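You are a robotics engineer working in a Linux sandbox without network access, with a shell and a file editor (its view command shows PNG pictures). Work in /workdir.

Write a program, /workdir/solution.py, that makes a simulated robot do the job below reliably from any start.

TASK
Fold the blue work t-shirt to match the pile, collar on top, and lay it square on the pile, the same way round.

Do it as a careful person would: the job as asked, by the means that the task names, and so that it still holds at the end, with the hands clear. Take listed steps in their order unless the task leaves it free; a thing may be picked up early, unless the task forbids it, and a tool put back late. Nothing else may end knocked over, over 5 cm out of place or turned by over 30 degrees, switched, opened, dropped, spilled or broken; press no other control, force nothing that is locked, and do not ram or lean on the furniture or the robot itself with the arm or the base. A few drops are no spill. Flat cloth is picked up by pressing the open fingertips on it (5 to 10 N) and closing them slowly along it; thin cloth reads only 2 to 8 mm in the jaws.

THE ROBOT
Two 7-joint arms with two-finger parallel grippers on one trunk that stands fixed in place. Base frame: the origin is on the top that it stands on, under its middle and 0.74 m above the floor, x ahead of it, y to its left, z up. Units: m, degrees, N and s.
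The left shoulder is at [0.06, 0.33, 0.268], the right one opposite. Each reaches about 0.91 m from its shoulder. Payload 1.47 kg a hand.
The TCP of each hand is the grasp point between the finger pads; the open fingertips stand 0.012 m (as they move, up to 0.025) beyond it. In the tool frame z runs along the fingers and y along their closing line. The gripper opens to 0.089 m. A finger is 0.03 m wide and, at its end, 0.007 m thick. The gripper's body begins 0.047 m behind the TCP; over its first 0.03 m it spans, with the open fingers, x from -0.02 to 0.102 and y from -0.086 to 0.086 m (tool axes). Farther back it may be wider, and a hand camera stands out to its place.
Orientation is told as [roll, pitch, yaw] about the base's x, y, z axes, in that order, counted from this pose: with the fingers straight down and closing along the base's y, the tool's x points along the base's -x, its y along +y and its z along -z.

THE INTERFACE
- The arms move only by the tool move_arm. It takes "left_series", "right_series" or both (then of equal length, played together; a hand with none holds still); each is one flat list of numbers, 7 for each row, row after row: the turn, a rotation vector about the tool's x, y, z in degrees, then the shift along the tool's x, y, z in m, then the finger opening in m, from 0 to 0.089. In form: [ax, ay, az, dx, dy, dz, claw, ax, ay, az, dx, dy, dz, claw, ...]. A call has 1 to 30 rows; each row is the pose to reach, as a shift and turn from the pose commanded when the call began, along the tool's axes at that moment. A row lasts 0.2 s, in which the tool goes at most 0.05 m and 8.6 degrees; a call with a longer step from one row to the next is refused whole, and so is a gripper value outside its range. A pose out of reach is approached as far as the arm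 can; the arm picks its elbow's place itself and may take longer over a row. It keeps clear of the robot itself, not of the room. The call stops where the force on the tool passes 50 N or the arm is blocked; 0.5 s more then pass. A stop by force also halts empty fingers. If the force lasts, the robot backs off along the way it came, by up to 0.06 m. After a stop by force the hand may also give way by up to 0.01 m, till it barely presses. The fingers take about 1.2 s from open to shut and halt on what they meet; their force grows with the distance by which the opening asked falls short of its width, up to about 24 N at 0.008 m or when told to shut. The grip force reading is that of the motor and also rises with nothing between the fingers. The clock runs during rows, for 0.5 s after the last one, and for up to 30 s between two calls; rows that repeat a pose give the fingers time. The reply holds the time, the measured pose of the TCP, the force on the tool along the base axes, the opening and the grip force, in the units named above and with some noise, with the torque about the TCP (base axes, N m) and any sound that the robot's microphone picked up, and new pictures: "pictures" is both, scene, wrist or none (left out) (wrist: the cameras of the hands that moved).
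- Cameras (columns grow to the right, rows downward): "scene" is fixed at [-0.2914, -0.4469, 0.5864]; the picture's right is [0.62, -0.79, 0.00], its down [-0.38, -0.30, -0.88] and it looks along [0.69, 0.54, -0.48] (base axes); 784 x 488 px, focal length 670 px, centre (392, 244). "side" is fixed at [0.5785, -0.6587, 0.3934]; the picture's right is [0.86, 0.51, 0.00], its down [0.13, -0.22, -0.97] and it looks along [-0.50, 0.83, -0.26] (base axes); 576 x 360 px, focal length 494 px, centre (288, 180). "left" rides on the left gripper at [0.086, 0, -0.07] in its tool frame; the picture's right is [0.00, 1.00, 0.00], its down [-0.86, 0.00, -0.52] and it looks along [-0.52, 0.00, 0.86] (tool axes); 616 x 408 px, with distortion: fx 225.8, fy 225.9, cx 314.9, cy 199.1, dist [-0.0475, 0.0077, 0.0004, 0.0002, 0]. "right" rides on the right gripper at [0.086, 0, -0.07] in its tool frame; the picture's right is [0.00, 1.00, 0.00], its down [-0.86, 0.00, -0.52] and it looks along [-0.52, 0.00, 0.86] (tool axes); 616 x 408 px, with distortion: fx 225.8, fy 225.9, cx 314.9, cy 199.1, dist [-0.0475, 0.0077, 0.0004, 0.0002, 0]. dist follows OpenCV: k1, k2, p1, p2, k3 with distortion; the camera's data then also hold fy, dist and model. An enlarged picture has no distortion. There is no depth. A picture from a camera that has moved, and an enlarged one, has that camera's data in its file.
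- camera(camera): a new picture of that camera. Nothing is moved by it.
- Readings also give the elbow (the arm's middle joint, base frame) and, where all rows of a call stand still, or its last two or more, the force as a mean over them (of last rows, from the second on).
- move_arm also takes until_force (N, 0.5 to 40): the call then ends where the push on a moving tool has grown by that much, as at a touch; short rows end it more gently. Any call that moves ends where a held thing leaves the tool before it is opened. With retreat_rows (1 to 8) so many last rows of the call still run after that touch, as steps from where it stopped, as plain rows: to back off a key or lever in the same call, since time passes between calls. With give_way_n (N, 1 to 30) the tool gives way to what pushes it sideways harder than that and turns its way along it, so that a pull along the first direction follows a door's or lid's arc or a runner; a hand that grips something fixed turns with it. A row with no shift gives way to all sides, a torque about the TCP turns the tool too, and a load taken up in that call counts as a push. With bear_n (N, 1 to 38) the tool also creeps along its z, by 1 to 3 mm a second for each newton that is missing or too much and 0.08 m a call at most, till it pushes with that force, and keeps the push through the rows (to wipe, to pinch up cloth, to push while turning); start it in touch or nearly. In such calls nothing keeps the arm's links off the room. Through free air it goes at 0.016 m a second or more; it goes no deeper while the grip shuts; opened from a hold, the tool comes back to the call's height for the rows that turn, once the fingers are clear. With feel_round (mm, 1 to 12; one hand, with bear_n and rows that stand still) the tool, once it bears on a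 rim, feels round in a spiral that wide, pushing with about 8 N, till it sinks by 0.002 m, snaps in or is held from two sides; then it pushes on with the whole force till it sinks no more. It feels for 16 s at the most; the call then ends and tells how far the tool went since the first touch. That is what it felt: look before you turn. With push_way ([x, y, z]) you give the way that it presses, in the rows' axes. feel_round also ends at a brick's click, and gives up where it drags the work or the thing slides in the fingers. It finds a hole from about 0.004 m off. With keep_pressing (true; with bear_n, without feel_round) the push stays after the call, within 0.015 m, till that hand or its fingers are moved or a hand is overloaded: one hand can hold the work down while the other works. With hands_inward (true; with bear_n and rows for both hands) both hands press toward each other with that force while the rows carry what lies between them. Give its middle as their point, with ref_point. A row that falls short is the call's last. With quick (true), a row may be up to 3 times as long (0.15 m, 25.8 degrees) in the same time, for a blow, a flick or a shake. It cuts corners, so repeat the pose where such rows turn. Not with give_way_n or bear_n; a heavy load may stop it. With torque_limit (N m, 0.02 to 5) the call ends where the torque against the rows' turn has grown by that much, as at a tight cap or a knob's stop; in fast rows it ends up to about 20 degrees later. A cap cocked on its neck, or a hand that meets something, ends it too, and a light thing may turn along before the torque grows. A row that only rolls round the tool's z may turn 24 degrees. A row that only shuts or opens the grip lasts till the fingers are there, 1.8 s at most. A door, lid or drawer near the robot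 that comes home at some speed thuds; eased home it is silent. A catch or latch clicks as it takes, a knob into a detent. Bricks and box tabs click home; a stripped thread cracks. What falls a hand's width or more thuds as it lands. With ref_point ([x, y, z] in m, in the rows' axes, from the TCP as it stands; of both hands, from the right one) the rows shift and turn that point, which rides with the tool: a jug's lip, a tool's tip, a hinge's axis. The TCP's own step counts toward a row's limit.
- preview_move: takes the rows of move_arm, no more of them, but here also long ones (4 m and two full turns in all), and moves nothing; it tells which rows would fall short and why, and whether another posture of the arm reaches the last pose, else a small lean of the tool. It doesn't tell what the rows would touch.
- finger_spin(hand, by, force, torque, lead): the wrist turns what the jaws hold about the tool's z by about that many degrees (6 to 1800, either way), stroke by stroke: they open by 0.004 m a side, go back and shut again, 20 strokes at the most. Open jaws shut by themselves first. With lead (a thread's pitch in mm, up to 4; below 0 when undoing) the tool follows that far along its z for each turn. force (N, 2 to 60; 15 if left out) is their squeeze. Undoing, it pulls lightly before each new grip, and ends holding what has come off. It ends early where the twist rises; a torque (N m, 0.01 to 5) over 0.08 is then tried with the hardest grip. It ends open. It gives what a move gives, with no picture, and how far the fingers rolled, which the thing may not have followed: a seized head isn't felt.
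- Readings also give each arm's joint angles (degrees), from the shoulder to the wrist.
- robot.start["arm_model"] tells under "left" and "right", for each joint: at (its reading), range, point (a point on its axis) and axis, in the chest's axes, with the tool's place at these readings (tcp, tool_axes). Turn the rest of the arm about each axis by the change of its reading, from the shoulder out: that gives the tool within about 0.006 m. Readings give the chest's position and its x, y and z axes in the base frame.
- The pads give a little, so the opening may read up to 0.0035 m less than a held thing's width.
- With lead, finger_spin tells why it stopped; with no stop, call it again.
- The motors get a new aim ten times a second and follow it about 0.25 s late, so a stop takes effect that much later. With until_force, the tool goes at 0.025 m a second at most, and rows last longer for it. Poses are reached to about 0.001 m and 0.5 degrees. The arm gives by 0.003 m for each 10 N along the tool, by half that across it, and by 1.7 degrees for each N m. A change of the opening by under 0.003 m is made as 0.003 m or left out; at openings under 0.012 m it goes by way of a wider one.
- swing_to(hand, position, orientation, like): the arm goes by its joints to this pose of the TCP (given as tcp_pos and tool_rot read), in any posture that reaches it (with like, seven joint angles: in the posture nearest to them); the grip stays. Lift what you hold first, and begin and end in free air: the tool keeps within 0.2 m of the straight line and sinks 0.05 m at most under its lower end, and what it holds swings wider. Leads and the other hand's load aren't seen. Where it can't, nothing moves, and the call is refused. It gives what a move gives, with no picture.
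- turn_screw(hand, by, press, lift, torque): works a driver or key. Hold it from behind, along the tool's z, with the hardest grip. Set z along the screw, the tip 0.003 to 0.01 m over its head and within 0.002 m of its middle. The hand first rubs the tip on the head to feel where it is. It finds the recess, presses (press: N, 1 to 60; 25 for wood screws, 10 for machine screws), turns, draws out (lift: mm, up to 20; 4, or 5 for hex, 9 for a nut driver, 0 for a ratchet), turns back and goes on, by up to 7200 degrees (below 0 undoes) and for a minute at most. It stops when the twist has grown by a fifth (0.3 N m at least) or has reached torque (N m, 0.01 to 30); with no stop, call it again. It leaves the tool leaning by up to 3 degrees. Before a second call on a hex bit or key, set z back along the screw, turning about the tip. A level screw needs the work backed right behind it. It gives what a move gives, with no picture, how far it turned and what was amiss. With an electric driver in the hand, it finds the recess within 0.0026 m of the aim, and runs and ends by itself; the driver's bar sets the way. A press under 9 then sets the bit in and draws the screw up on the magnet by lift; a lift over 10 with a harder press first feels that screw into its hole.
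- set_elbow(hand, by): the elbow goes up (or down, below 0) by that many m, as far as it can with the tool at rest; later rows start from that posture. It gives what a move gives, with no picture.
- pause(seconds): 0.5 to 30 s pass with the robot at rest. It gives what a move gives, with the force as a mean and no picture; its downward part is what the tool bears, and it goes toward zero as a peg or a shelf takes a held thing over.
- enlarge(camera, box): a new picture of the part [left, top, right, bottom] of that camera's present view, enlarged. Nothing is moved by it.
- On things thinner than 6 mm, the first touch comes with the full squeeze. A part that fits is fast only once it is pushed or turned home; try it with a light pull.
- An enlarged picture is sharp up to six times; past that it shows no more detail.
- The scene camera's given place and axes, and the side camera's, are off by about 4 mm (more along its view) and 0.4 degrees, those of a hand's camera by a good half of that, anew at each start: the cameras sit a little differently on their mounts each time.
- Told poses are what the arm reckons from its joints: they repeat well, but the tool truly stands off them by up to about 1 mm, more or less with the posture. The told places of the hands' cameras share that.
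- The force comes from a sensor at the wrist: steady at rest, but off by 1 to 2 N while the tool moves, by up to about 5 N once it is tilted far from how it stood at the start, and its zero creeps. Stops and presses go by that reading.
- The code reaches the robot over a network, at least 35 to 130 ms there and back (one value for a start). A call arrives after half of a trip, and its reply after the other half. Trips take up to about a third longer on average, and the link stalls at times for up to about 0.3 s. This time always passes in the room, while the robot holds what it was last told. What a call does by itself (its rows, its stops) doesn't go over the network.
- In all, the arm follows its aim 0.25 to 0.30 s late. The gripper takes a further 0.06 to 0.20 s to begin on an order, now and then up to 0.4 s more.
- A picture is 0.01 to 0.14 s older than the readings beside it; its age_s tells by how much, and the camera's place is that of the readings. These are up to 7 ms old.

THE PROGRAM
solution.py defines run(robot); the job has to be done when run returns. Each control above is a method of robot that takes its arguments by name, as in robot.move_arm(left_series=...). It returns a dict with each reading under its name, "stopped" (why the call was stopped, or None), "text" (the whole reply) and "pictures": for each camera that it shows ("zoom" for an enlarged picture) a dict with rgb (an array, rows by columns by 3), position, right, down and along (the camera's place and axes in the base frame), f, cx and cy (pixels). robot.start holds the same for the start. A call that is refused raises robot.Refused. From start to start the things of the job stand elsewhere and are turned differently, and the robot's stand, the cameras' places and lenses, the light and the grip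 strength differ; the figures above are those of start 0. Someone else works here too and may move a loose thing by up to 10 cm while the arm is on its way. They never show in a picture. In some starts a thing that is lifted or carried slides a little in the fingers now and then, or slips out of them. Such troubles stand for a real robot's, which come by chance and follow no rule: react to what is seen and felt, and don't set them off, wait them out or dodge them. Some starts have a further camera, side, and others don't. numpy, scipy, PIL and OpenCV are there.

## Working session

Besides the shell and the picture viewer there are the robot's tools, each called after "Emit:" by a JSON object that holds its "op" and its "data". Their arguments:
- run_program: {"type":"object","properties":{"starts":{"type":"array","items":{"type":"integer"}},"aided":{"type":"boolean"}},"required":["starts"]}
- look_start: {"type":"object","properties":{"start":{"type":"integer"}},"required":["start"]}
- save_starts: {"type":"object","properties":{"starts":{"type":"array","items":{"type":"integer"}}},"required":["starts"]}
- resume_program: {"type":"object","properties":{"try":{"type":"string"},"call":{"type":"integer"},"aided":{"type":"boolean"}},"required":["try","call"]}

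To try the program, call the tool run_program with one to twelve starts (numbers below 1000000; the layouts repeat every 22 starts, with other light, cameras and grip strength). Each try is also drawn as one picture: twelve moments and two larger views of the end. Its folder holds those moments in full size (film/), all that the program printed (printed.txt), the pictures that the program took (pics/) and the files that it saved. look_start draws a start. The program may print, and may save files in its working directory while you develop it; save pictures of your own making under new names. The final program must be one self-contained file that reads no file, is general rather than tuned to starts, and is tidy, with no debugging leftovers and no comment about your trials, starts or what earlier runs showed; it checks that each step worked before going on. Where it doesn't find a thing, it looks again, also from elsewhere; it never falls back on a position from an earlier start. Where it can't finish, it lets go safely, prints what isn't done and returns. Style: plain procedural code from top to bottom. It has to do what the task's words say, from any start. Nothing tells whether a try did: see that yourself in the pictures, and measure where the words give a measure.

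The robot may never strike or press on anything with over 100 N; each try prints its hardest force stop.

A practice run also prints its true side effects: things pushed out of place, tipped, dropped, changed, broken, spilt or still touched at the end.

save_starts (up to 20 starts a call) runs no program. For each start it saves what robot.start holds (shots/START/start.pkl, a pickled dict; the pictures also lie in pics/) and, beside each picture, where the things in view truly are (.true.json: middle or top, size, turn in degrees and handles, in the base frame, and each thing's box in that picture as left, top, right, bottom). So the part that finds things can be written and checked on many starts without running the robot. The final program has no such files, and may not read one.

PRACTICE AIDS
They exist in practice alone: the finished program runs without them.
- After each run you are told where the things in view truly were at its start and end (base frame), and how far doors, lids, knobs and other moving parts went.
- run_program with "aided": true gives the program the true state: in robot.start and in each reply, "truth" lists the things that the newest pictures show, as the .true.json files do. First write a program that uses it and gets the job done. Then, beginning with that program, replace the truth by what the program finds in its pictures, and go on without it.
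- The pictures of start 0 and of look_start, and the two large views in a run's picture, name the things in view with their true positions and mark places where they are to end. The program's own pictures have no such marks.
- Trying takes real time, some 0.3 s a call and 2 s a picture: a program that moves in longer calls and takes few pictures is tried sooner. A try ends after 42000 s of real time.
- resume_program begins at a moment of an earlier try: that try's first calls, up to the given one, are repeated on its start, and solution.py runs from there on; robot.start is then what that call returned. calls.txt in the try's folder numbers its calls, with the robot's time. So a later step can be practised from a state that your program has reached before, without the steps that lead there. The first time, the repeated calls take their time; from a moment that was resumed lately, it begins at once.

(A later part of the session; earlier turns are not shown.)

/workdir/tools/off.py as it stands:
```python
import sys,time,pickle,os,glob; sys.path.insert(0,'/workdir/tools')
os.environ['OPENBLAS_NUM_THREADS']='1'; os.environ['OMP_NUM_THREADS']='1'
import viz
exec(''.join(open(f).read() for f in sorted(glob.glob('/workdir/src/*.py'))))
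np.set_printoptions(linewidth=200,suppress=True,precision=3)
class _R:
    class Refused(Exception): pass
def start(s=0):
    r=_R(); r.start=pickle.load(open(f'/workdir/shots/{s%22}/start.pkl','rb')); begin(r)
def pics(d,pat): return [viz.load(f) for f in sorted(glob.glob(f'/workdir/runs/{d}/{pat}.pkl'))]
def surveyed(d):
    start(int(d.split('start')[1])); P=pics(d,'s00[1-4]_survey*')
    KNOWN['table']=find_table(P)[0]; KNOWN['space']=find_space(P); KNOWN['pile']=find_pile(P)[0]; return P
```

```bash
cd /workdir && cat src/e_route.py src/f_steps.py; cat dev/log.py; cat tools/build.sh
```

```text
# ---------------------------------------------------------------- routes for two hands with the shirt

HOVER = 0.13

# A side fold is held this far from the shoulder's edge and from the hem, with about this span between the hands.
SHOULDER_INSET, HEM_INSET, SPAN = 0.021, 0.055, 0.576


def free_room(places, overhang):
    """How far places lie from the pile, the robot's feet and a line that far beyond the table's edges."""
    room = np.minimum(overhang - outside(KNOWN["table"], TABLE, places), outside(KNOWN["pile"], FOLDED - 0.03, places) - 0.01)
    for x, y, _, radius in STAND_BALLS[STAND_BALLS[:, 2] < 0.15]:
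        room = np.minimum(room, np.linalg.norm(places - (x, y), axis=-1) - radius + 0.01)
    return room


def places_for(outline, stations, ahead, count, overhang=0.0):
    """Good frames, pointing roughly to the bearing ahead, for laying cloth down; each with a cost.

    The outline of the cloth is given for the frame's left half, the stations of the hands as pairs.
    """
    spots, step, half = GRID[::3, ::3], 3 * CELL, 80
    room = np.float32(free_room(spots, overhang))
    inside = room > 0
    found = []
    for off in range(-60, 61, 5):
        corners = np.int32(np.round(from_frame((0, 0, ahead + off), mirrored(outline)) / step + half))
        shape = cv2.fillConvexPoly(np.zeros((2 * half + 1,) * 2, np.uint8), cv2.convexHull(corners), 1).T
        gaps = cv2.erode(room, shape)[inside]
        frames = np.c_[spots[inside], np.full(len(gaps), ahead + off)]
        hands = left_first(from_frame(frames[:, None, None], np.reshape(stations, (-1, 2, 2))))
        reach, to_other = (np.linalg.norm(hands - KNOWN["shoulders"][::order], axis=-1) for order in (1, -1))
        strain = ((0.21 / np.minimum(reach, to_other)) ** 4 + (reach / 0.62) ** 8
                  + (np.maximum(0.05 - outside(KNOWN["pile"], FOLDED, hands), 0) / 0.02) ** 2
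                  + (np.maximum(0.09 - looked_up(KNOWN["space"], hands), 0) / 0.03) ** 2)
        costs = (np.maximum(0.035 - gaps, 0) / 0.012) ** 2 + strain.sum((1, 2)) + (off / 35) ** 2
        found.append((costs.min(), off, frames[costs.argmin()]))
    chosen = []
    for cost, _, frame in sorted(found):
        if all(abs(frame[2] - other[2]) >= 20 and cost < least + 8 for least, other in chosen):
            chosen.append((cost, frame))
    return chosen[:count]


def hands_at(frame, ahead, spread):
    """Places for the two hands, side by side across a frame."""
    return left_first(from_frame(frame, mirrored([(ahead, spread / 2)])))


def left_first(points):
    return np.take_along_axis(points, np.argsort(-points[..., 1:], -2), -2)


def stop(points, height, facing, firmness):
    """Aims for both hands; their facings count from the line that runs from the right hand to the left."""
    line = bearing(points[0] - points[1])
    return np.array([aim((*point, height), line + turn, firmness) for point, turn in zip(points, facing)])


def part_way(first, last, share):
    """Two hands' places on the way between two pairs of places; they turn so that the arms don't cross."""
    lines = np.array([first[0] - first[1], last[0] - last[1]])
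    shares = np.array([1 - share, share])
    line = heading(90 + shares @ wrapped(bearing(lines) - 90)) * (shares @ np.linalg.norm(lines, axis=1))
    return shares @ [first.mean(0), last.mean(0)] + np.outer([0.5, -0.5], line)


def route(points, facing, pinching, lift, frame, slack, lay, berth=0.22):
    """The legs of one handling: down to two points, up through (share of the way, height) to a slack spread,
    apart, along a frame through (ahead, height, widest spread), and away.

    On the way up the hands give the shoulders a berth.
    """
    laid = [(hands_at(frame, ahead, spread), height) for ahead, height, spread in [(*lay[0][:2], slack), *lay]]
    lifted = [(part_way(points, laid[0][0], share), height) for share, height in lift]
    for (pair, height), shoulder in itertools.product(lifted, KNOWN["shoulders"]):
        away = min(np.linspace(*pair, 9) - shoulder, key=np.linalg.norm)
        pair += away * max(berth / np.linalg.norm(away) - 1, 0) * min(height / 0.3, 1)
    return {"hover": [stop(points, HOVER, facing, LEAVING)],
            "down": [stop(points, height, facing, pinching) for height in (0.06, 0.008)],
            "lift": [stop(*each, facing, CARRYING) for each in lifted] + [stop(*laid[0], facing, LAYING)],
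            "apart": [stop(*laid[1], facing, LAYING)],
            "lay": [stop(*each, facing, LAYING) for each in laid[2:]],
            "away": [stop(laid[-1][0], laid[-1][1] + 0.1, facing, LEAVING)]}


def ranked(routes, keep=4, swivels=((0, 0),)):
    """Solve routes, each given with a price and a tag, into plans with postures for each leg; the best first."""
    trials = []
    for (price, legs, tag), swivel in itertools.product(routes, swivels):
        aims = np.concatenate(list(legs.values()))
        cost, run = solve(aims, first_guess(aims, swivel), 8)
        trials.append((price + cost + crowding(run, MARGIN) / 10, price, aims, run, legs, tag))
    plans = []
    for _, price, aims, run, legs, tag in sorted(trials, key=lambda trial: trial[0])[:keep]:
        cost, run = solve(aims, run, 40)
        parts = np.split(run, np.cumsum([len(leg) for leg in legs.values()]))
        cost += price + crowding(run, MARGIN) / 3 + 5 * crowding(run, 0)
        plans.append(dict(zip(legs, parts), cost=cost, aims=legs, tag=tag))
    return sorted(plans, key=lambda plan: plan["cost"])


def sleeve_routes(ends, ahead):
    """Routes for laying the hem open; the tag is the frame that points from hem to collar."""
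    lift = [(0.12, 0.13), (0.35, 0.27), (0.6, 0.40), (0.85, 0.50)]
    lay = [(-0.05, 0.56, 0.63), (0.07, 0.43, 0.58), (0.18, 0.32, 0.565), (0.225, 0.21, 0.55), (0.23, 0.08, 0.48)]
    outline = [(-0.045, 0.24), (0.18, 0.29), (0.24, 0.25), (0.32, 0.1)]
    stations = mirrored([(-0.04, 0.3), (0, 0.215), (0.18, 0.3), (0.23, 0.25)])
    slack = min(np.linalg.norm(ends[0] - ends[1]), 0.55)
    return [(price, route(ends, facing, PLUCKING, lift, frame, slack, lay), frame)
            for price, frame in places_for(outline, stations, ahead, 2)
            for facing in itertools.product((0, -90, 180), repeat=2)]


def hem_routes(corners, ahead):
    """Routes for laying the shirt flat, with a pleat to shorten it; the tag is the frame that points from collar to hem."""
    lift = [(0.05, 0.14), (0.2, 0.30), (0.45, 0.46), (0.72, 0.61)]
    lay = [(ahead, height, 0.45) for ahead, height in [(-0.01, 0.7), (0.1, 0.56), (0.22, 0.41), (0.28, 0.35), (0.15, 0.225),
                                                       (0.27, 0.125), (0.378, 0.035), (0.372, 0.012)]]
    outline = [(-0.01, 0.07), (0.075, 0.2), (0.14, 0.27), (0.25, 0.29), (0.4, 0.24)]
    stations = mirrored([(0.02, 0.215), (0.15, 0.215), (0.37, 0.215)])
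    facing = (ahead + 90, ahead + 90)
    return [(price, route(left_first(corners), np.add(facing, twists), PLUCKING, lift, frame, 0.405, lay), frame)
            for price, frame in places_for(outline, stations, ahead, 3, 0.01)
            for twists in itertools.product((45, -45), repeat=2)]


def strip_routes(fold_lines):
    """Routes for the side folds from the ends (shoulder, hem) of the left and the right fold line.

    The tag is the frame of the strip to be, pointing to its collar.
    """
    lift = [(0.05, 0.13), (0.25, 0.27), (0.5, 0.38), (0.75, 0.46)]
    lay = [(ahead, height, SPAN + 0.02) for ahead, height in [(0.078, 0.51), (-0.05, 0.379), (-0.13, 0.335), (-0.152, 0.275),
                                                              (-0.012, 0.15), (0.053, 0.083), (0.118, 0.018)]]
    outline = [(-SPAN / 2 - HEM_INSET, 0.125), (-0.15, 0.145), (0.2, 0.145), (SPAN / 2 + 0.015, 0.135), (SPAN / 2 + 0.035, 0.07)]
    stations = [((SPAN / 2, aside), (-SPAN / 2, aside)) for aside in (-0.135, 0, 0.135)] + [mirrored([(-0.03, 0.13)])]
    routes = []
    for price, strip in places_for(outline, stations, 90, 2, 0.03) + places_for(outline, stations, -90, 2, 0.03):
        for sign, points in zip((1, -1), fold_lines):
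            held = points if strip[2] > 0 else points[::-1]
            routes += [(price, route(held, facing, PINCHING, lift, strip + [0, 0, 90 * sign], SPAN - 0.03, lay), strip)
                       for facing in itertools.product((0, 180), repeat=2)]
    return routes


def pile_routes(crease, early):
    """Routes from two points on the strip's crease (its left, its right) onto the pile.

    The hand that comes from afar lets go that many stops before the end.
    """
    pile, far = KNOWN["pile"], 1 - pile_side()
    frame = pile + [0, 0, 180]
    spread = np.linalg.norm(crease[0] - crease[1])
    order = np.argsort(-to_frame(pile, KNOWN["shoulders"])[:, 1])
    first = min((ahead for ahead in np.arange(-0.215, -0.15, 0.005) if
                 np.linalg.norm(hands_at(frame, ahead, spread)[far] - KNOWN["shoulders"][far]) < 0.9), default=-0.15)
    lift = [(0, 0.2), (0.08, 0.37), (0.28, 0.425), (0.48, 0.425), (0.67, 0.425), (0.84, 0.425)]
    lay = [(ahead, PILE_HEIGHT + height, spread + 0.01) for ahead, height in
           [(first, 0.355), (first + 0.025, 0.315), (-0.11, 0.27), (-0.03, 0.21), (0.04, 0.15),
            (0.08, 0.1), (0.11, 0.06), (0.133, 0.04), (0.152, 0.025)]]
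    routes = []
    for facing in itertools.product((0, 180), repeat=2):
        legs = route(crease[order], facing, PINCHING, lift, frame, spread - 0.01, lay, 0.17)
        if early:
            waiting = legs["lay"][-early - 1][far]
            for aims in legs["lay"][-early:] + legs["away"]:
                aims[far] = aim(waiting[:3] + [0, 0, 0.07], waiting[3], LEAVING)
        routes.append((8 * early, legs, early))
    return routes


def pile_side():
    """The arm that stands nearer to the pile."""
    return np.linalg.norm(KNOWN["shoulders"] - KNOWN["pile"][:2], axis=1).argmin()


def pile_plans(crease, earlies, keep):
    return ranked([each for early in earlies for each in pile_routes(crease, early)], keep, [(0, 0), 95 * np.eye(2)[pile_side()]])


def pull_routes(start, end, closing):
    """Routes for one hand that pinches the shirt on the pile, with its jaws along a bearing, and pulls it."""
    def at(point, height, firmness):
        aims = rest_aims()
        aims[pile_side()] = aim((*point, PILE_HEIGHT + height), facing, firmness)
        return aims

    routes = []
    for facing in (closing + 90, closing - 90):
        routes.append((0, {"hover": [at(start, HOVER, LEAVING)], "down": [at(start, 0.07, PINCHING), at(start, 0.018, PINCHING)],
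                           "lift": [at(start, 0.02, PINCHING)], "lay": [at(end, 0.02, PINCHING)],
                           "away": [at(end, HOVER, LEAVING)]}, facing))
    return routes


# ---------------------------------------------------------------- looking round

# The lean and the outward turn of the resting hands for one look after another.
LOOKS = ((5, 0), (30, 0), (20, 45))


def overview(look):
    withdraw()
    swing(posture_for(rest_aims(*look)))
    return hand_pictures()


def look_for_shirt(height):
    """Pictures from above the table and the cells that the shirt covers."""
    pictures = []
    for look in LOOKS:
        pictures += overview(look)
        cloth = find_shirt(pictures, height)
        if cloth is not None:
            return pictures, cloth
    raise Setback("the shirt is not to be seen on the table", survey)


def view_of_pile():
    """A picture from straight above the pile."""
    side, aims = pile_side(), rest_aims()
    way = KNOWN["pile"][:2] - KNOWN["shoulders"][side]
    place = KNOWN["shoulders"][side] + max(np.linalg.norm(way) - 0.06, 0.3) * heading(bearing(way))
    aims[side] = aim((*place, 0.5), bearing(way), EXACT)
    set_out(posture_for(aims))
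    return hand_pictures([side])


def measure_pile():
    """Take the pile's place and turn anew, from the print on its top shirt."""
    pictures = view_of_pile()
    KNOWN["space"] = np.maximum(KNOWN["space"], find_space(pictures))
    top = ndimage.binary_fill_holes(blue_map(pictures, GRID, PILE_HEIGHT) > BLUE)
    lettering = find_print(pictures, (depth_in(top) > 0.03) & (outside(KNOWN["pile"], FOLDED, GRID) < 0.04), PILE_HEIGHT)
    if lettering is None:
        raise Setback("the pile is not where it was", survey)
    KNOWN["pile"] = np.array([*from_frame(lettering, (LETTERING_BEHIND, 0)), lettering[2]])


# ---------------------------------------------------------------- the parts of a handling

def approach(plans, cloth):
    """Hover over the cloth for the best plan that the robot finds in reach; gives that plan."""
    queue = [(0.008, plan) for plan in plans if crowding(np.concatenate([plan[leg] for leg in plan["aims"]]), 0) < 10]
    while queue:
        slack, plan = queue.pop(0)
        set_out(plan["hover"][0])
        short = shortfall(np.concatenate([plan[leg] for leg in plan["aims"]])[1:], (0, 1))
        if short < slack:
            break
        if short < 0.03:
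            queue.append((0.03, plan))
    else:
        raise Setback("the arms do not reach")
    for side, picture in enumerate(hand_pictures()):
        near = np.linalg.norm(GRID - plan["aims"]["down"][-1][side, :2], axis=-1) < 0.08
        tint = blueness(picture, GRID[near], 0.008)
        if np.mean(((tint > BLUE) != cloth[near])[np.isfinite(tint)]) > 0.25:
            raise Setback("the shirt has been moved")
    return plan


def take(plan, opening, least, sides=(0, 1)):
    """Pinch the cloth and lift it; the jaws must read that width at least."""
    KNOWN["jaws"][list(sides)] = opening
    KNOWN["plan"] = plan
    follow(plan["down"], sides, 0.02)
    pinch(opening, sides)
    for postures in plan["lift"][:1], plan["lift"][1:]:
        check_grip(least, sides)
        follow(postures, sides)
    check_grip(least, sides)


def draw_taut(plan):
    """Part the hands till the cloth pulls, and fit the rest of the plan to that spread."""
    slack, wide = (np.subtract(*plan["aims"][leg][-1][:, :3]) for leg in ("lift", "apart"))
    across, reserve = wide / np.linalg.norm(wide), np.linalg.norm(wide - slack)
    rows = np.zeros((2, 16, 7))
    for side, sign in enumerate((0.5, -0.5)):
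        rows[side, :, 3:6] = np.linspace(0, sign * reserve * across @ pose_now(side)[1], 17)[1:]
    call("move_arm", left_series=rows[0].ravel().tolist(), right_series=rows[1].ravel().tolist(), until_force=3)
    check_grip(0.001, (0, 1))
    left, right = (held_point(place + FINGERTIP * axes[:, 2], axes) for place, axes in map(pose_now, (0, 1)))
    spread = (left - right) @ across - reserve / 7
    aims = np.concatenate([plan["aims"][leg] for leg in ("apart", "apart", "lay", "away")])
    excess = np.maximum((aims[:, 0, :3] - aims[:, 1, :3]) @ across - spread, 0)
    aims[:, :, :3] -= excess[:, None, None] * [across / 2, -across / 2]
    guess = np.concatenate([[readings("joint angles")] * 2, plan["lay"], plan["away"]])
    run = solve(aims, guess, 15, np.arange(len(aims))[:, None] > 0)[1]
    plan.update(lay=run[2:-1], away=run[-1:])


def let_go(plan, sides=(0, 1)):
    set_jaws([0.035], sides)
    follow(plan["away"], sides)
    KNOWN["plan"] = None


def stand_back():
    """Take the cloth back to where it was pinched and let go; tells whether it had left the table."""
    plan = KNOWN["plan"]
    if plan is None:
        return False
    run = np.concatenate([plan[leg] for leg in ("down", "lift", "lay")])
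    tips = np.stack([arm_chain(side, run[:, side])[2] for side in (0, 1)], 1)
    reached = np.linalg.norm(tips - readings("tcp_pos"), axis=-1).sum(1).argmin()
    if KNOWN["jaws"].min() == 0 and reached > 1:
        follow(np.r_[run[reached:1:-1], [run[:2].mean(0)]])
    set_jaws([0.035])
    follow(plan["hover"] if readings("tcp_pos")[:, 2].min() < HOVER and reached <= 1 else [])
    KNOWN["plan"] = None
    return reached > 2


# ---------------------------------------------------------------- the steps

def survey():
    """Find the table and the pile."""
    swing(posture_for(rest_aims()))
    pictures = hand_pictures()
    for look in LOOKS[1:]:
        pictures += overview(look)
        table, contrast = find_table(pictures)
        pile, filled = find_pile(pictures)
        if contrast > 0.1 and filled > 0.82:
            break
    else:
        raise Setback("the table or the pile is not to be seen")
    KNOWN.update(table=table, pile=pile, hem=0 if abs(pile[2]) > 90 else 180, sleeves=range(0, 180, 3))
    KNOWN["space"] = find_space(pictures)
    measure_pile()


def open_hem():
    """Hang the shirt from its sleeves and lay it down with its hem open."""
    _, cloth = look_for_shirt(0.012)
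    ends = left_first(far_ends(cloth, KNOWN["sleeves"]))
    routes = sleeve_routes(ends, 180 if abs(KNOWN["hem"]) < 90 else 0)
    plan = approach(ranked(routes, 4, [(0, 0), (30, 30), (-30, -30)]), cloth)
    take(plan, 0.045, 0.0015)
    draw_taut(plan)
    follow(plan["lay"])
    let_go(plan)
    KNOWN.update(hem=wrapped(plan["tag"][2] + 180), sleeves=[plan["tag"][2] + 90], front_up=False)


def lay_flat():
    """Hang the shirt from its hem and lay it down flat."""
    pictures, cloth = look_for_shirt(0.004)
    KNOWN["front_up"] |= emblem_shows(pictures, GRID[depth_in(cloth) > 0.04])
    corners = hem_corners(cloth, KNOWN["hem"])
    if not 0.36 < np.linalg.norm(corners[0] - corners[1]) < SHIRT_WIDTH + 0.04:
        raise Setback("the hem does not lie open", open_hem)
    hem = wrapped(bearing(corners[0] - corners[1]) - 90)
    points = corners - 0.032 * heading(hem + np.array([45, -45]))
    plan = approach(ranked(hem_routes(points, 0 if abs(hem) < 90 else 180)), cloth)
    take(plan, 0.04, 0.0015)
    draw_taut(plan)
    follow(plan["lay"][:3])
    chest = GRID[np.linalg.norm(GRID - from_frame(plan["tag"], (0.2, 0)), axis=-1) < 0.08]
    KNOWN["front_up"] |= emblem_shows(hand_pictures(), chest)
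    follow(plan["lay"][3:])
    let_go(plan)
    KNOWN["hem"] = wrapped(plan["tag"][2])


def crease_of(strip, behind):
    return from_frame(strip, mirrored([(-behind, 0.088)]))


def fold_sides():
    """Fold both sides of the shirt under it."""
    pictures, cloth = look_for_shirt(0.004)
    corners = hem_corners(cloth, KNOWN["hem"])
    collar = bearing(corners[0] - corners[1]) + 90
    neck, misfit = find_neck(cloth, collar)
    sides = np.array([edge_along(cloth, corners.mean(0) + HEM_INSET * heading(collar), collar + turn) for turn in (90, -90)])
    if abs(np.linalg.norm(sides[0] - sides[1]) - SHIRT_WIDTH) > 0.06 or misfit > 0.012:
        raise Setback("the shirt does not lie flat", lay_flat)
    if not KNOWN["front_up"] and not emblem_shows(pictures, GRID[depth_in(cloth) > 0.04]):
        KNOWN.update(hem=wrapped(collar), sleeves=[collar + 90])
        raise Setback("the back is on top", open_hem)
    waist = (*sides.mean(0), collar)
    lines = [np.array([edge_along(cloth, from_frame(neck, (-0.1, aside)), neck[2]) - SHOULDER_INSET * heading(neck[2]),
                       edge_along(cloth, from_frame(waist, (0, aside)), collar + 180) + HEM_INSET * heading(collar)])
             for aside in (0.135, -0.135)]
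    routes = strip_routes(lines)
    onward = {strip: pile_plans(crease_of(strip, 0.03), [2], 1)[0]["cost"] for strip in {tuple(tag) for _, _, tag in routes}}
    plan = approach(ranked([(price + onward[tuple(tag)], legs, tag) for price, legs, tag in routes]), cloth)
    take(plan, 0.04, 0.0015)
    draw_taut(plan)
    follow(plan["lay"][:3])
    follow(plan["lay"][3:])
    let_go(plan)


def lay_on_pile():
    """Halve the shirt and lay it on the pile."""
    measure_pile()
    pictures, cloth = look_for_shirt(0.008)
    lettering = find_print(pictures, depth_in(cloth) > 0.02, 0.012)
    if lettering is None:
        raise Setback("the front of the folded shirt is not on top", open_hem)
    sides = np.array([[edge_along(cloth, from_frame(lettering, (ahead, 0)), lettering[2] + turn) for turn in (90, -90)]
                      for ahead in np.linspace(-0.3, 0.14, 12)])
    slope, aside = np.polyfit(*to_frame(lettering, sides.mean(1)).T, 1)
    strip = np.array([*from_frame(lettering, (0, aside)), lettering[2] + np.degrees(slope)])
    KNOWN["middle"] = np.array([*to_frame(lettering, from_frame(strip, (LETTERING_BEHIND, 0))), np.degrees(slope)])
    plan = approach(pile_plans(crease_of(strip, 0.112), (0, 2, 3), 5), cloth)
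    take(plan, 0.07, 0.0045)
    draw_taut(plan)
    together = len(plan["lay"]) - plan["tag"]
    follow(plan["lay"][:3], pace=0.025)
    follow(plan["lay"][3:together], pace=0.02)
    if plan["tag"]:
        set_jaws([0.035], [1 - pile_side()])
        follow(plan["lay"][together:][:1], [1 - pile_side()])
        follow(plan["lay"][together:], pace=0.02)
    let_go(plan)


def find_pack():
    """The frame of the folded shirt on the pile."""
    lettering = find_print(view_of_pile(), outside(KNOWN["pile"], FOLDED, GRID) < -0.02, PILE_HEIGHT + 0.03)
    if lettering is None:
        raise Setback("the front of the folded shirt is not on top of the pile")
    return np.array([*from_frame(lettering, KNOWN["middle"][:2]), lettering[2] + KNOWN["middle"][2]])


def pull(start, end, closing):
    sides = [pile_side()]
    plan = ranked(pull_routes(start, end, closing))[0]
    set_out(plan["hover"][0])
    take(plan, 0.06, 0.003, sides)
    follow(plan["lay"], sides, 0.015)
    let_go(plan, sides)


def square_up():
    """See that the shirt lies square on the pile."""
    find_pack()
    withdraw()


def begin(robot):
    chest = np.array(robot.start["chest position"])
    arms = [{name: np.array(value, float) for name, value in robot.start["arm_model"][hand].items()} for hand in HANDS]
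    KNOWN.update(robot=robot, reply=robot.start, chest=chest, arms=arms, jaws=np.full(2, WIDE_OPEN), plan=None,
                 shoulders=np.array([(chest + arm["point"][0])[:2] for arm in arms]),
                 space=np.ones(GRID.shape[:2]), pile=np.array([9.0, 9.0, 0.0]))
    for side, mirror in enumerate((1, -1)):
        upright = arm_chain(side, np.zeros((1, 7)))[1][0, RIDES_ON]
        arms[side]["balls"] = np.einsum("bji,bj->bi", upright, ARM_BALLS[:, 1:4] * [1, mirror, 1])


def run(robot):
    begin(robot)
    for step in survey, open_hem, lay_flat, fold_sides, lay_on_pile, square_up:
        step()


# ================= development wrapper
import builtins, pickle, time, traceback
DEV = {"n": 0, "calls": 0, "step": ""}
np.set_printoptions(linewidth=200, suppress=True, precision=3)

def log(*a):
    with open("log.txt", "a") as f:
        builtins.print("[%d %.0f]" % (DEV["calls"], KNOWN["reply"]["time"]), *a, file=f)

def keep(p, name, truth=None):
    DEV["n"] += 1
    q = dict(p); q["truth"] = truth; q["rgb"] = cv2.imencode(".png", p["rgb"])[1]
    q["known"] = {k: KNOWN.get(k) for k in ("table", "pile")}
    pickle.dump(q, open("s%03d_%s_%s.pkl" % (DEV["n"], DEV["step"], name), "wb"))

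_call = call
def call(control, **a):
    try:
        r = _call(control, **a)
    except Exception as e:
        DEV["calls"] += 1
        log("REFUSED", control, a.get("hand"), np.round(a.get("like", 0)), str(e)[:300]); raise
    DEV["calls"] += 1
    if r.get("stopped"): log("  stop", r["stopped"][:60]) if "until_force" in a else log("STOPPED", control, r["stopped"], *readings("joint angles").round())
    for k in r:
        if "reach" in k or "short" in k: log("  !!", control, k, str(r[k])[:400])
        if "sound" in k and r[k]: log("  sound", r[k])
    if control in ("camera", "enlarge"):
        for k, p in r["pictures"].items():
            keep(p, DEV.get("tag", "") + k + ("T" if p["position"][2] > 0.53 and k in HANDS and KNOWN["jaws"].min() > .08 else ""), r.get("truth"))
    return r

def snap(tag):
    DEV["tag"] = tag + "_"
    for c in DEV["cams"]: call("camera", camera=c)
    DEV["tag"] = ""

def wrap(name, before=None, after=None):
    f = globals()[name]
    def g(*a, **k):
        if before: before(*a, **k)
        t = time.process_time(); r = f(*a, **k); DEV["dt"] = time.process_time() - t
        if after: after(r, *a, **k)
        return r
    g.__name__ = name; g.__doc__ = f.__doc__
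    globals()[name] = g

def _tips(): return np.array([p + FINGERTIP * R[:, 2] for p, R in map(pose_now, (0, 1))])

def _followed(r, postures, sides=(0, 1), *a, **k):
    want = np.array([arm_chain(i, postures[-1:, i])[2][0] for i in (0, 1)])
    log(" at", *_tips(), "err", np.linalg.norm(_tips() - want, axis=1), "dq", np.abs(readings("joint angles") - postures[-1]).max(1).round(), "w", readings("gripper_width") * 1000, "F", np.linalg.norm(readings("ft_force"), axis=1).round())
    if KNOWN["jaws"].min() < 0.01 and 0.21 < _tips()[0, 2] < 0.36: snap("z%02d" % (100 * _tips()[0, 2]))
wrap("follow", after=_followed)
wrap("pinch", after=lambda r, *a, **k: log(" pinched", *_tips(), readings("gripper_width") * 1000))
wrap("ranked", after=lambda r, routes, keep=4, swivels=0: keep > 1 and log(" plans", len(routes), "%.1fs" % DEV["dt"], [round(p['cost']) for p in r], r[0]['tag']))
for _n in ("find_table", "find_pile", "find_print", "far_ends", "hem_corners", "find_neck", "shortfall", "emblem_shows"):
    wrap(_n, after=lambda r, *a, _n=_n, **k: log(" ", _n, str(r).replace("\n", "")))

def zoom(cam, centre, size, tag):
    p = _call("camera", camera=cam)["pictures"][cam]; DEV["calls"] += 1
    r = np.array(centre) - p["position"]; d = r @ p["along"]
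    x, y = r @ p["right"] / d, r @ p["down"] / d; k = p.get("dist", [0, 0]); q = x * x + y * y; s = 1 + q * (k[0] + q * k[1])
    u, v, h = p["cx"] + p["f"] * x * s, p["cy"] + p["f"] * y * s, p["f"] * size / d; H, W = p["rgb"].shape[:2]
    box = [int(max(u - h, 0)), int(max(v - h, 0)), int(min(u + h, W)), int(min(v + h, H))]
    if d > 0 and box[2] - box[0] > 30 and box[3] - box[1] > 30:
        DEV["tag"] = tag + cam + "_"; call("enlarge", camera=cam, box=box); DEV["tag"] = ""

def _packed(r, *a):
    log("  pack off", to_frame(KNOWN["pile"], r), wrapped(r[2] - KNOWN["pile"][2]))
    for cam in list(HANDS) + DEV["cams"]: zoom(cam, [*KNOWN["pile"][:2], .07], .27, "pack")
wrap("find_pack", after=_packed)
wrap("way_up", after=lambda r, *a, **k: crowding(r, 0.008) > 0.3 and log("  way crowded", round(crowding(r, 0.008), 1), round(crowding(r, 0), 1)))
def _lean(): return np.array([np.degrees(np.arccos(-pose_now(i)[1][2, 2])) for i in (0, 1)]).round()
def _spread(): return np.linalg.norm(np.subtract(*[held_point(p + FINGERTIP * R[:, 2], R) for p, R in map(pose_now, (0, 1))]))
def _taut(r, plan):
    log(" taut %.3f -> %.3f" % (DEV["slack"], _spread()), "lean", _lean(), "w", readings("gripper_width") * 1000, "dF", np.linalg.norm(readings("ft_force") - DEV["F"], axis=1).round(1)); snap("z%02d" % (100 * _tips()[0, 2]))
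wrap("draw_taut", lambda p: DEV.update(slack=_spread(), F=readings("ft_force")), _taut)

def _enter(n):
    def f(*a, **k):
        DEV["step"] = n
        log("==", n, a, "wall %d" % (time.time() - DEV["t0"]))
        pickle.dump(({k: v for k, v in KNOWN.items() if k not in ("robot", "reply", "space", "plan")}, np.float16(KNOWN["space"]), a), open("known_%d.pk" % DEV["calls"], "wb"))
    return f
for _n in [n for n in ("survey", "open_hem", "lay_flat", "fold_sides", "lay_on_pile", "square_up", "recover") if n in globals()]:
    wrap(_n, _enter(_n), lambda r, *a, _n=_n, **k: log("   ->", _n, r))

_run = run
def run(robot):
    DEV["t0"] = time.time()
    DEV["cams"] = [c for c in ("scene", "side") if c in robot.start["pictures"]] or ["scene"]
    KNOWN["reply"] = robot.start
    try:
        globals().get("experiment", _run)(robot)
    except Exception:
        log(traceback.format_exc())
    log("END wall %d" % (time.time() - DEV["t0"]))
cd /workdir; cat src/*.py > /tmp/main.py
if [ "$1" = final ]; then cp /tmp/main.py solution.py; else cat /tmp/main.py dev/log.py $@ > solution.py; fi
python3 -m pyflakes solution.py 2>/dev/null; python3 -c "import solution" && wc -l /tmp/main.py; rm -rf __pycache__
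```

```bash
cd /workdir; ls tools dev runs | head -200
```

```text
dev:
base.py
e1.py
e2.py
e3.py
e3_sfold.py
e4.py
e5.py
find_space.py
log.py
truth.pkl
x_cal.py
x_dry.py

runs:
002_start1
004_start0
004_start1
004_start2
004_start3
005_start0
005_start1
005_start10
005_start15
005_start16
005_start17
005_start18
005_start2
005_start3
005_start5
005_start8
005_start9
006_start6
007_start7
008_start7
009_start7
010_start7
011_start7
012_start7
013_start7
014_start7
015_start0
015_start10
015_start15
015_start16
015_start17
015_start2
015_start3
015_start5
015_start6
015_start7
015_start8
015_start9
016_start1
016_start11
016_start12
016_start17
016_start2
016_start7
017_start0
017_start1
017_start11
017_start15
017_start3
017_start7
018_start23
018_start24
018_start28
018_start30
018_start31
018_start38
019_start27
019_start45
019_start46
019_start50
019_start52
019_start60
020_start27
020_start45
020_start46
020_start50
020_start52
020_start60
021_start22
021_start27
021_start29
021_start46
021_start50
021_start60

tools:
build.sh
cal.py
cal2.py
fake.py
lands.py
last.sh
logs.sh
off.py
orth.py
ov.py
p4.py
packs.py
plantest.py
sheet.py
sub.py
t1.py
t2.py
t3.py
t4.py
t5.py
tops.py
viz.py
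```

```bash
cd /workdir && python3 tools/packs.py '021*' 440 1; python3 tools/tops.py '021*' .003 'flat|sides|pile' 6; cat tools/packs.py tools/tops.py tools/p4.py tools/lands.py tools/sub.py
```

```text
# per run: pile before / pack after in the pile's frame, then oblique zooms
exec(open('/workdir/tools/off.py').read())
ims=[]; S=int(sys.argv[2]) if len(sys.argv)>2 else 380; N=int(sys.argv[3]) if len(sys.argv)>3 else 4
def raw(p,U,h):
    r=np.concatenate([U,np.full(U.shape[:-1]+(1,),h)],-1)-p['position']; d=r@p['along']
    return cv2.remap(p['rgb'],np.float32(p['cx']+p['f']*(r@p['right'])/d-.5),np.float32(p['cy']+p.get('fy',p['f'])*(r@p['down'])/d-.5),cv2.INTER_AREA)
for d in sorted(sum([glob.glob('runs/'+p) for p in sys.argv[1].split(',')],[])):
    fs=sorted(glob.glob(d+'/s*pack*zoom.pkl')); groups=[]
    for f in fs:
        n=int(os.path.basename(f)[1:4])
        if not groups or n>last+1: groups.append([])
        groups[-1].append(f); last=n
    if len(sys.argv)>4: groups=groups[-int(sys.argv[4]):]
    for g in groups:
        P=[viz.load(f) for f in g]; pile=P[0]['known']['pile']; P.sort(key=lambda p:np.linalg.norm(p['position'][:2]-pile[:2]))
        res=.46/S; L=np.stack(np.meshgrid(*[np.arange(S)*-res+.23]*2,indexing='ij'),-1)
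        im=np.uint8(255*(raw(P[0],from_frame(pile,L),.072)/255)**.75).copy(); px=lambda q:np.int32((.23-np.array(q))/res)[::-1]
        cv2.rectangle(im,px((.18,.14)),px((-.18,-.14)),(255,0,0),1)
        for t in P[0]['truth'] or []:
            if t['name'].startswith('blue'):
                for k,Q in enumerate(t['own_corners']+[t['neck']]): q=px(to_frame(pile,Q)); cv2.circle(im,q,2,(255,0,0),-1); cv2.putText(im,'0123N'[k],q+[3,0],0,.4,(255,0,0),1)
        row=[viz.label(im,d.split('/')[1].replace('_start',' ')+' '+os.path.basename(g[0])[:4])]
        for p in P[1:N]: s=S/max(p['rgb'].shape[:2]); row.append(np.uint8(255*(cv2.resize(p['rgb'],None,fx=s,fy=s,interpolation=cv2.INTER_AREA)/255)**.75))
        ims+=row+[np.zeros((1,1,3),np.uint8)]*(N-len(row))
viz.tile(ims,N*(4//N),'view/a.jpg')
# one row per run: blended top views at each look
exec(open('/workdir/tools/off.py').read())
rows=[]; res=float(sys.argv[2]) if len(sys.argv)>2 else .003; pat=sys.argv[3] if len(sys.argv)>3 else ''
for d in sorted(sum([glob.glob('runs/'+p) for p in sys.argv[1].split(',')],[])):
    fs=[f for f in sorted(glob.glob(d+'/s*T.pkl')) if 'survey' not in f and re.search(pat,f)]; ims=[]
    for f,g in zip(fs,fs[1:]):
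        if 'leftT' in f and 'rightT' in g:
            P=[viz.load(f),viz.load(g)]; KNOWN.update(P[0]['known'])
            c=find_shirt(P,.006); c=np.array([.3,0]) if c is None else (GRID[c].min(0)+GRID[c].max(0))/2
            U=np.stack(np.meshgrid(np.arange(.38,-.38,-res),np.arange(.45,-.45,-res),indexing='ij'),-1)+c
            im=np.dstack([blend(P,[seen_at(p,p['rgb'][...,k]*1.,U,.006) for p in P],U) for k in range(3)])
            im=np.uint8(np.clip(255*(im/255)**.8,0,255)).copy()
            for t in P[0]['truth'] or P[1]['truth'] or []:
                if t['name'].startswith('blue'):
                    for k,Q in enumerate(t['own_corners']+[t['neck']]):
                        q=np.int32((c+[.38,.45]-Q[:2])/res)[::-1]; cv2.circle(im,q,2,(255,0,0),-1); cv2.putText(im,'0123N'[k],q+[3,0],0,.4,(255,0,0),1)
            ims.append(viz.label(im,d.split('start')[1]+' '+os.path.basename(f)[1:-10]))
    rows.append(ims)
n=int(sys.argv[4]) if len(sys.argv)>4 else 0
if n: viz.tile(sum(rows,[]),n,'view/b.jpg')
else:
    n=max(map(len,rows)); viz.tile(sum([r+[np.zeros((1,1,3),np.uint8)]*(n-len(r)) for r in rows],[]),n,'view/b.jpg')
# truth of neck and hem corners in the pile's frame through P4
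exec(open('/workdir/tools/off.py').read())
for d in sorted(sum([glob.glob('runs/'+a) for a in sys.argv[1].split(',')],[])):
    fs=[f for f in sorted(glob.glob(d+'/s*.pkl')) if 'lay_on_pile' in f or 'square' in f]
    if not fs: continue
    P=[pickle.load(open(f,'rb')) for f in fs]
    piles=[t for p in P for t in p['truth'] or [] if t['name'].startswith('folded')]
    if not piles: continue
    t=max(piles,key=lambda t:t['centre'][2]); F=np.array([*t['centre'][:2],t['yaw']+90]); K=P[-1]['known']['pile']
    print(d,'pile',F,'measured off',to_frame(F,K),round(wrapped(K[2]-F[2]),1)); last=None
    for f,p in zip(fs,P):
        for t in p['truth'] or []:
            if t['name'].startswith('blue') and ('_z' in f or 'square' in f):
                g=lambda q:np.round(np.r_[to_frame(F,np.array(q)),q[2]]*1000).astype(int)
                row=np.array([g(t['neck']),g(t['centre']),*map(g,t['own_corners'][:2])])
                if last is None or np.abs(row-last).max()>4: print('  ',f.split('/')[-1][5:-4].replace('lay_on_pile_','')[:14].ljust(14),'N',row[0],'C',row[1],'hem',row[2],row[3])
                last=row; T=t
    if last is not None: print('   corners',*[g(q)[:2] for q in T['corners']],'top',T['top_z'])
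# truth of corners and neck in the frames that P1..P3 aimed at
exec(open('/workdir/tools/off.py').read())
R={}
for d in sorted(sum([glob.glob('runs/'+a) for a in sys.argv[1].split(',')],[])):
    L=open(d+'/log.txt').read()
    for step,nxt in (('open_hem','lay_flat'),('lay_flat','fold_sides'),('fold_sides','lay_on_pile')):
        m=re.search('== '+step+r'.*?plans [^\n]*\[([^\]]*)\]\n',L,re.S); fs=sorted(glob.glob(f'{d}/s*_{nxt}_*T.pkl'))
        T=[t for f in fs[:3] for t in pickle.load(open(f,'rb'))['truth'] or [] if t['name'].startswith('blue')]
        if not m or not T: continue
        F=np.array(m.group(1).split(),float); t=T[0]; g=lambda q:'%4d%5d%4d'%tuple(np.r_[to_frame(F,np.array(q)),q[2]]*1000)
        R.setdefault(step,[]).append(d[5:].replace('start','').ljust(7)+' | '.join(map(g,t['own_corners']+[t['neck']]))+(' '+' '.join(g(q)[:9] for q in t['corners']) if step=='fold_sides' else ''))
for k in R:
    if len(sys.argv)<3 or sys.argv[2] in k: print(k,'hem0 hem1 cuff2 cuff3 neck',*R[k],sep='\n')
def sub(f,*pairs):
    f=f if '/' in f else 'src/'+f
    s=open(f).read()
    for a,b in zip(pairs[::2],pairs[1::2]):
        if isinstance(a,tuple): i=s.index(a[0]); j=s.index(a[1],i) if a[1] else len(s); s=s[:i]+b+s[j:]
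        else:
            assert a in s,(f,a); s=s.replace(a,b)
    open(f,'w').write(s)
```

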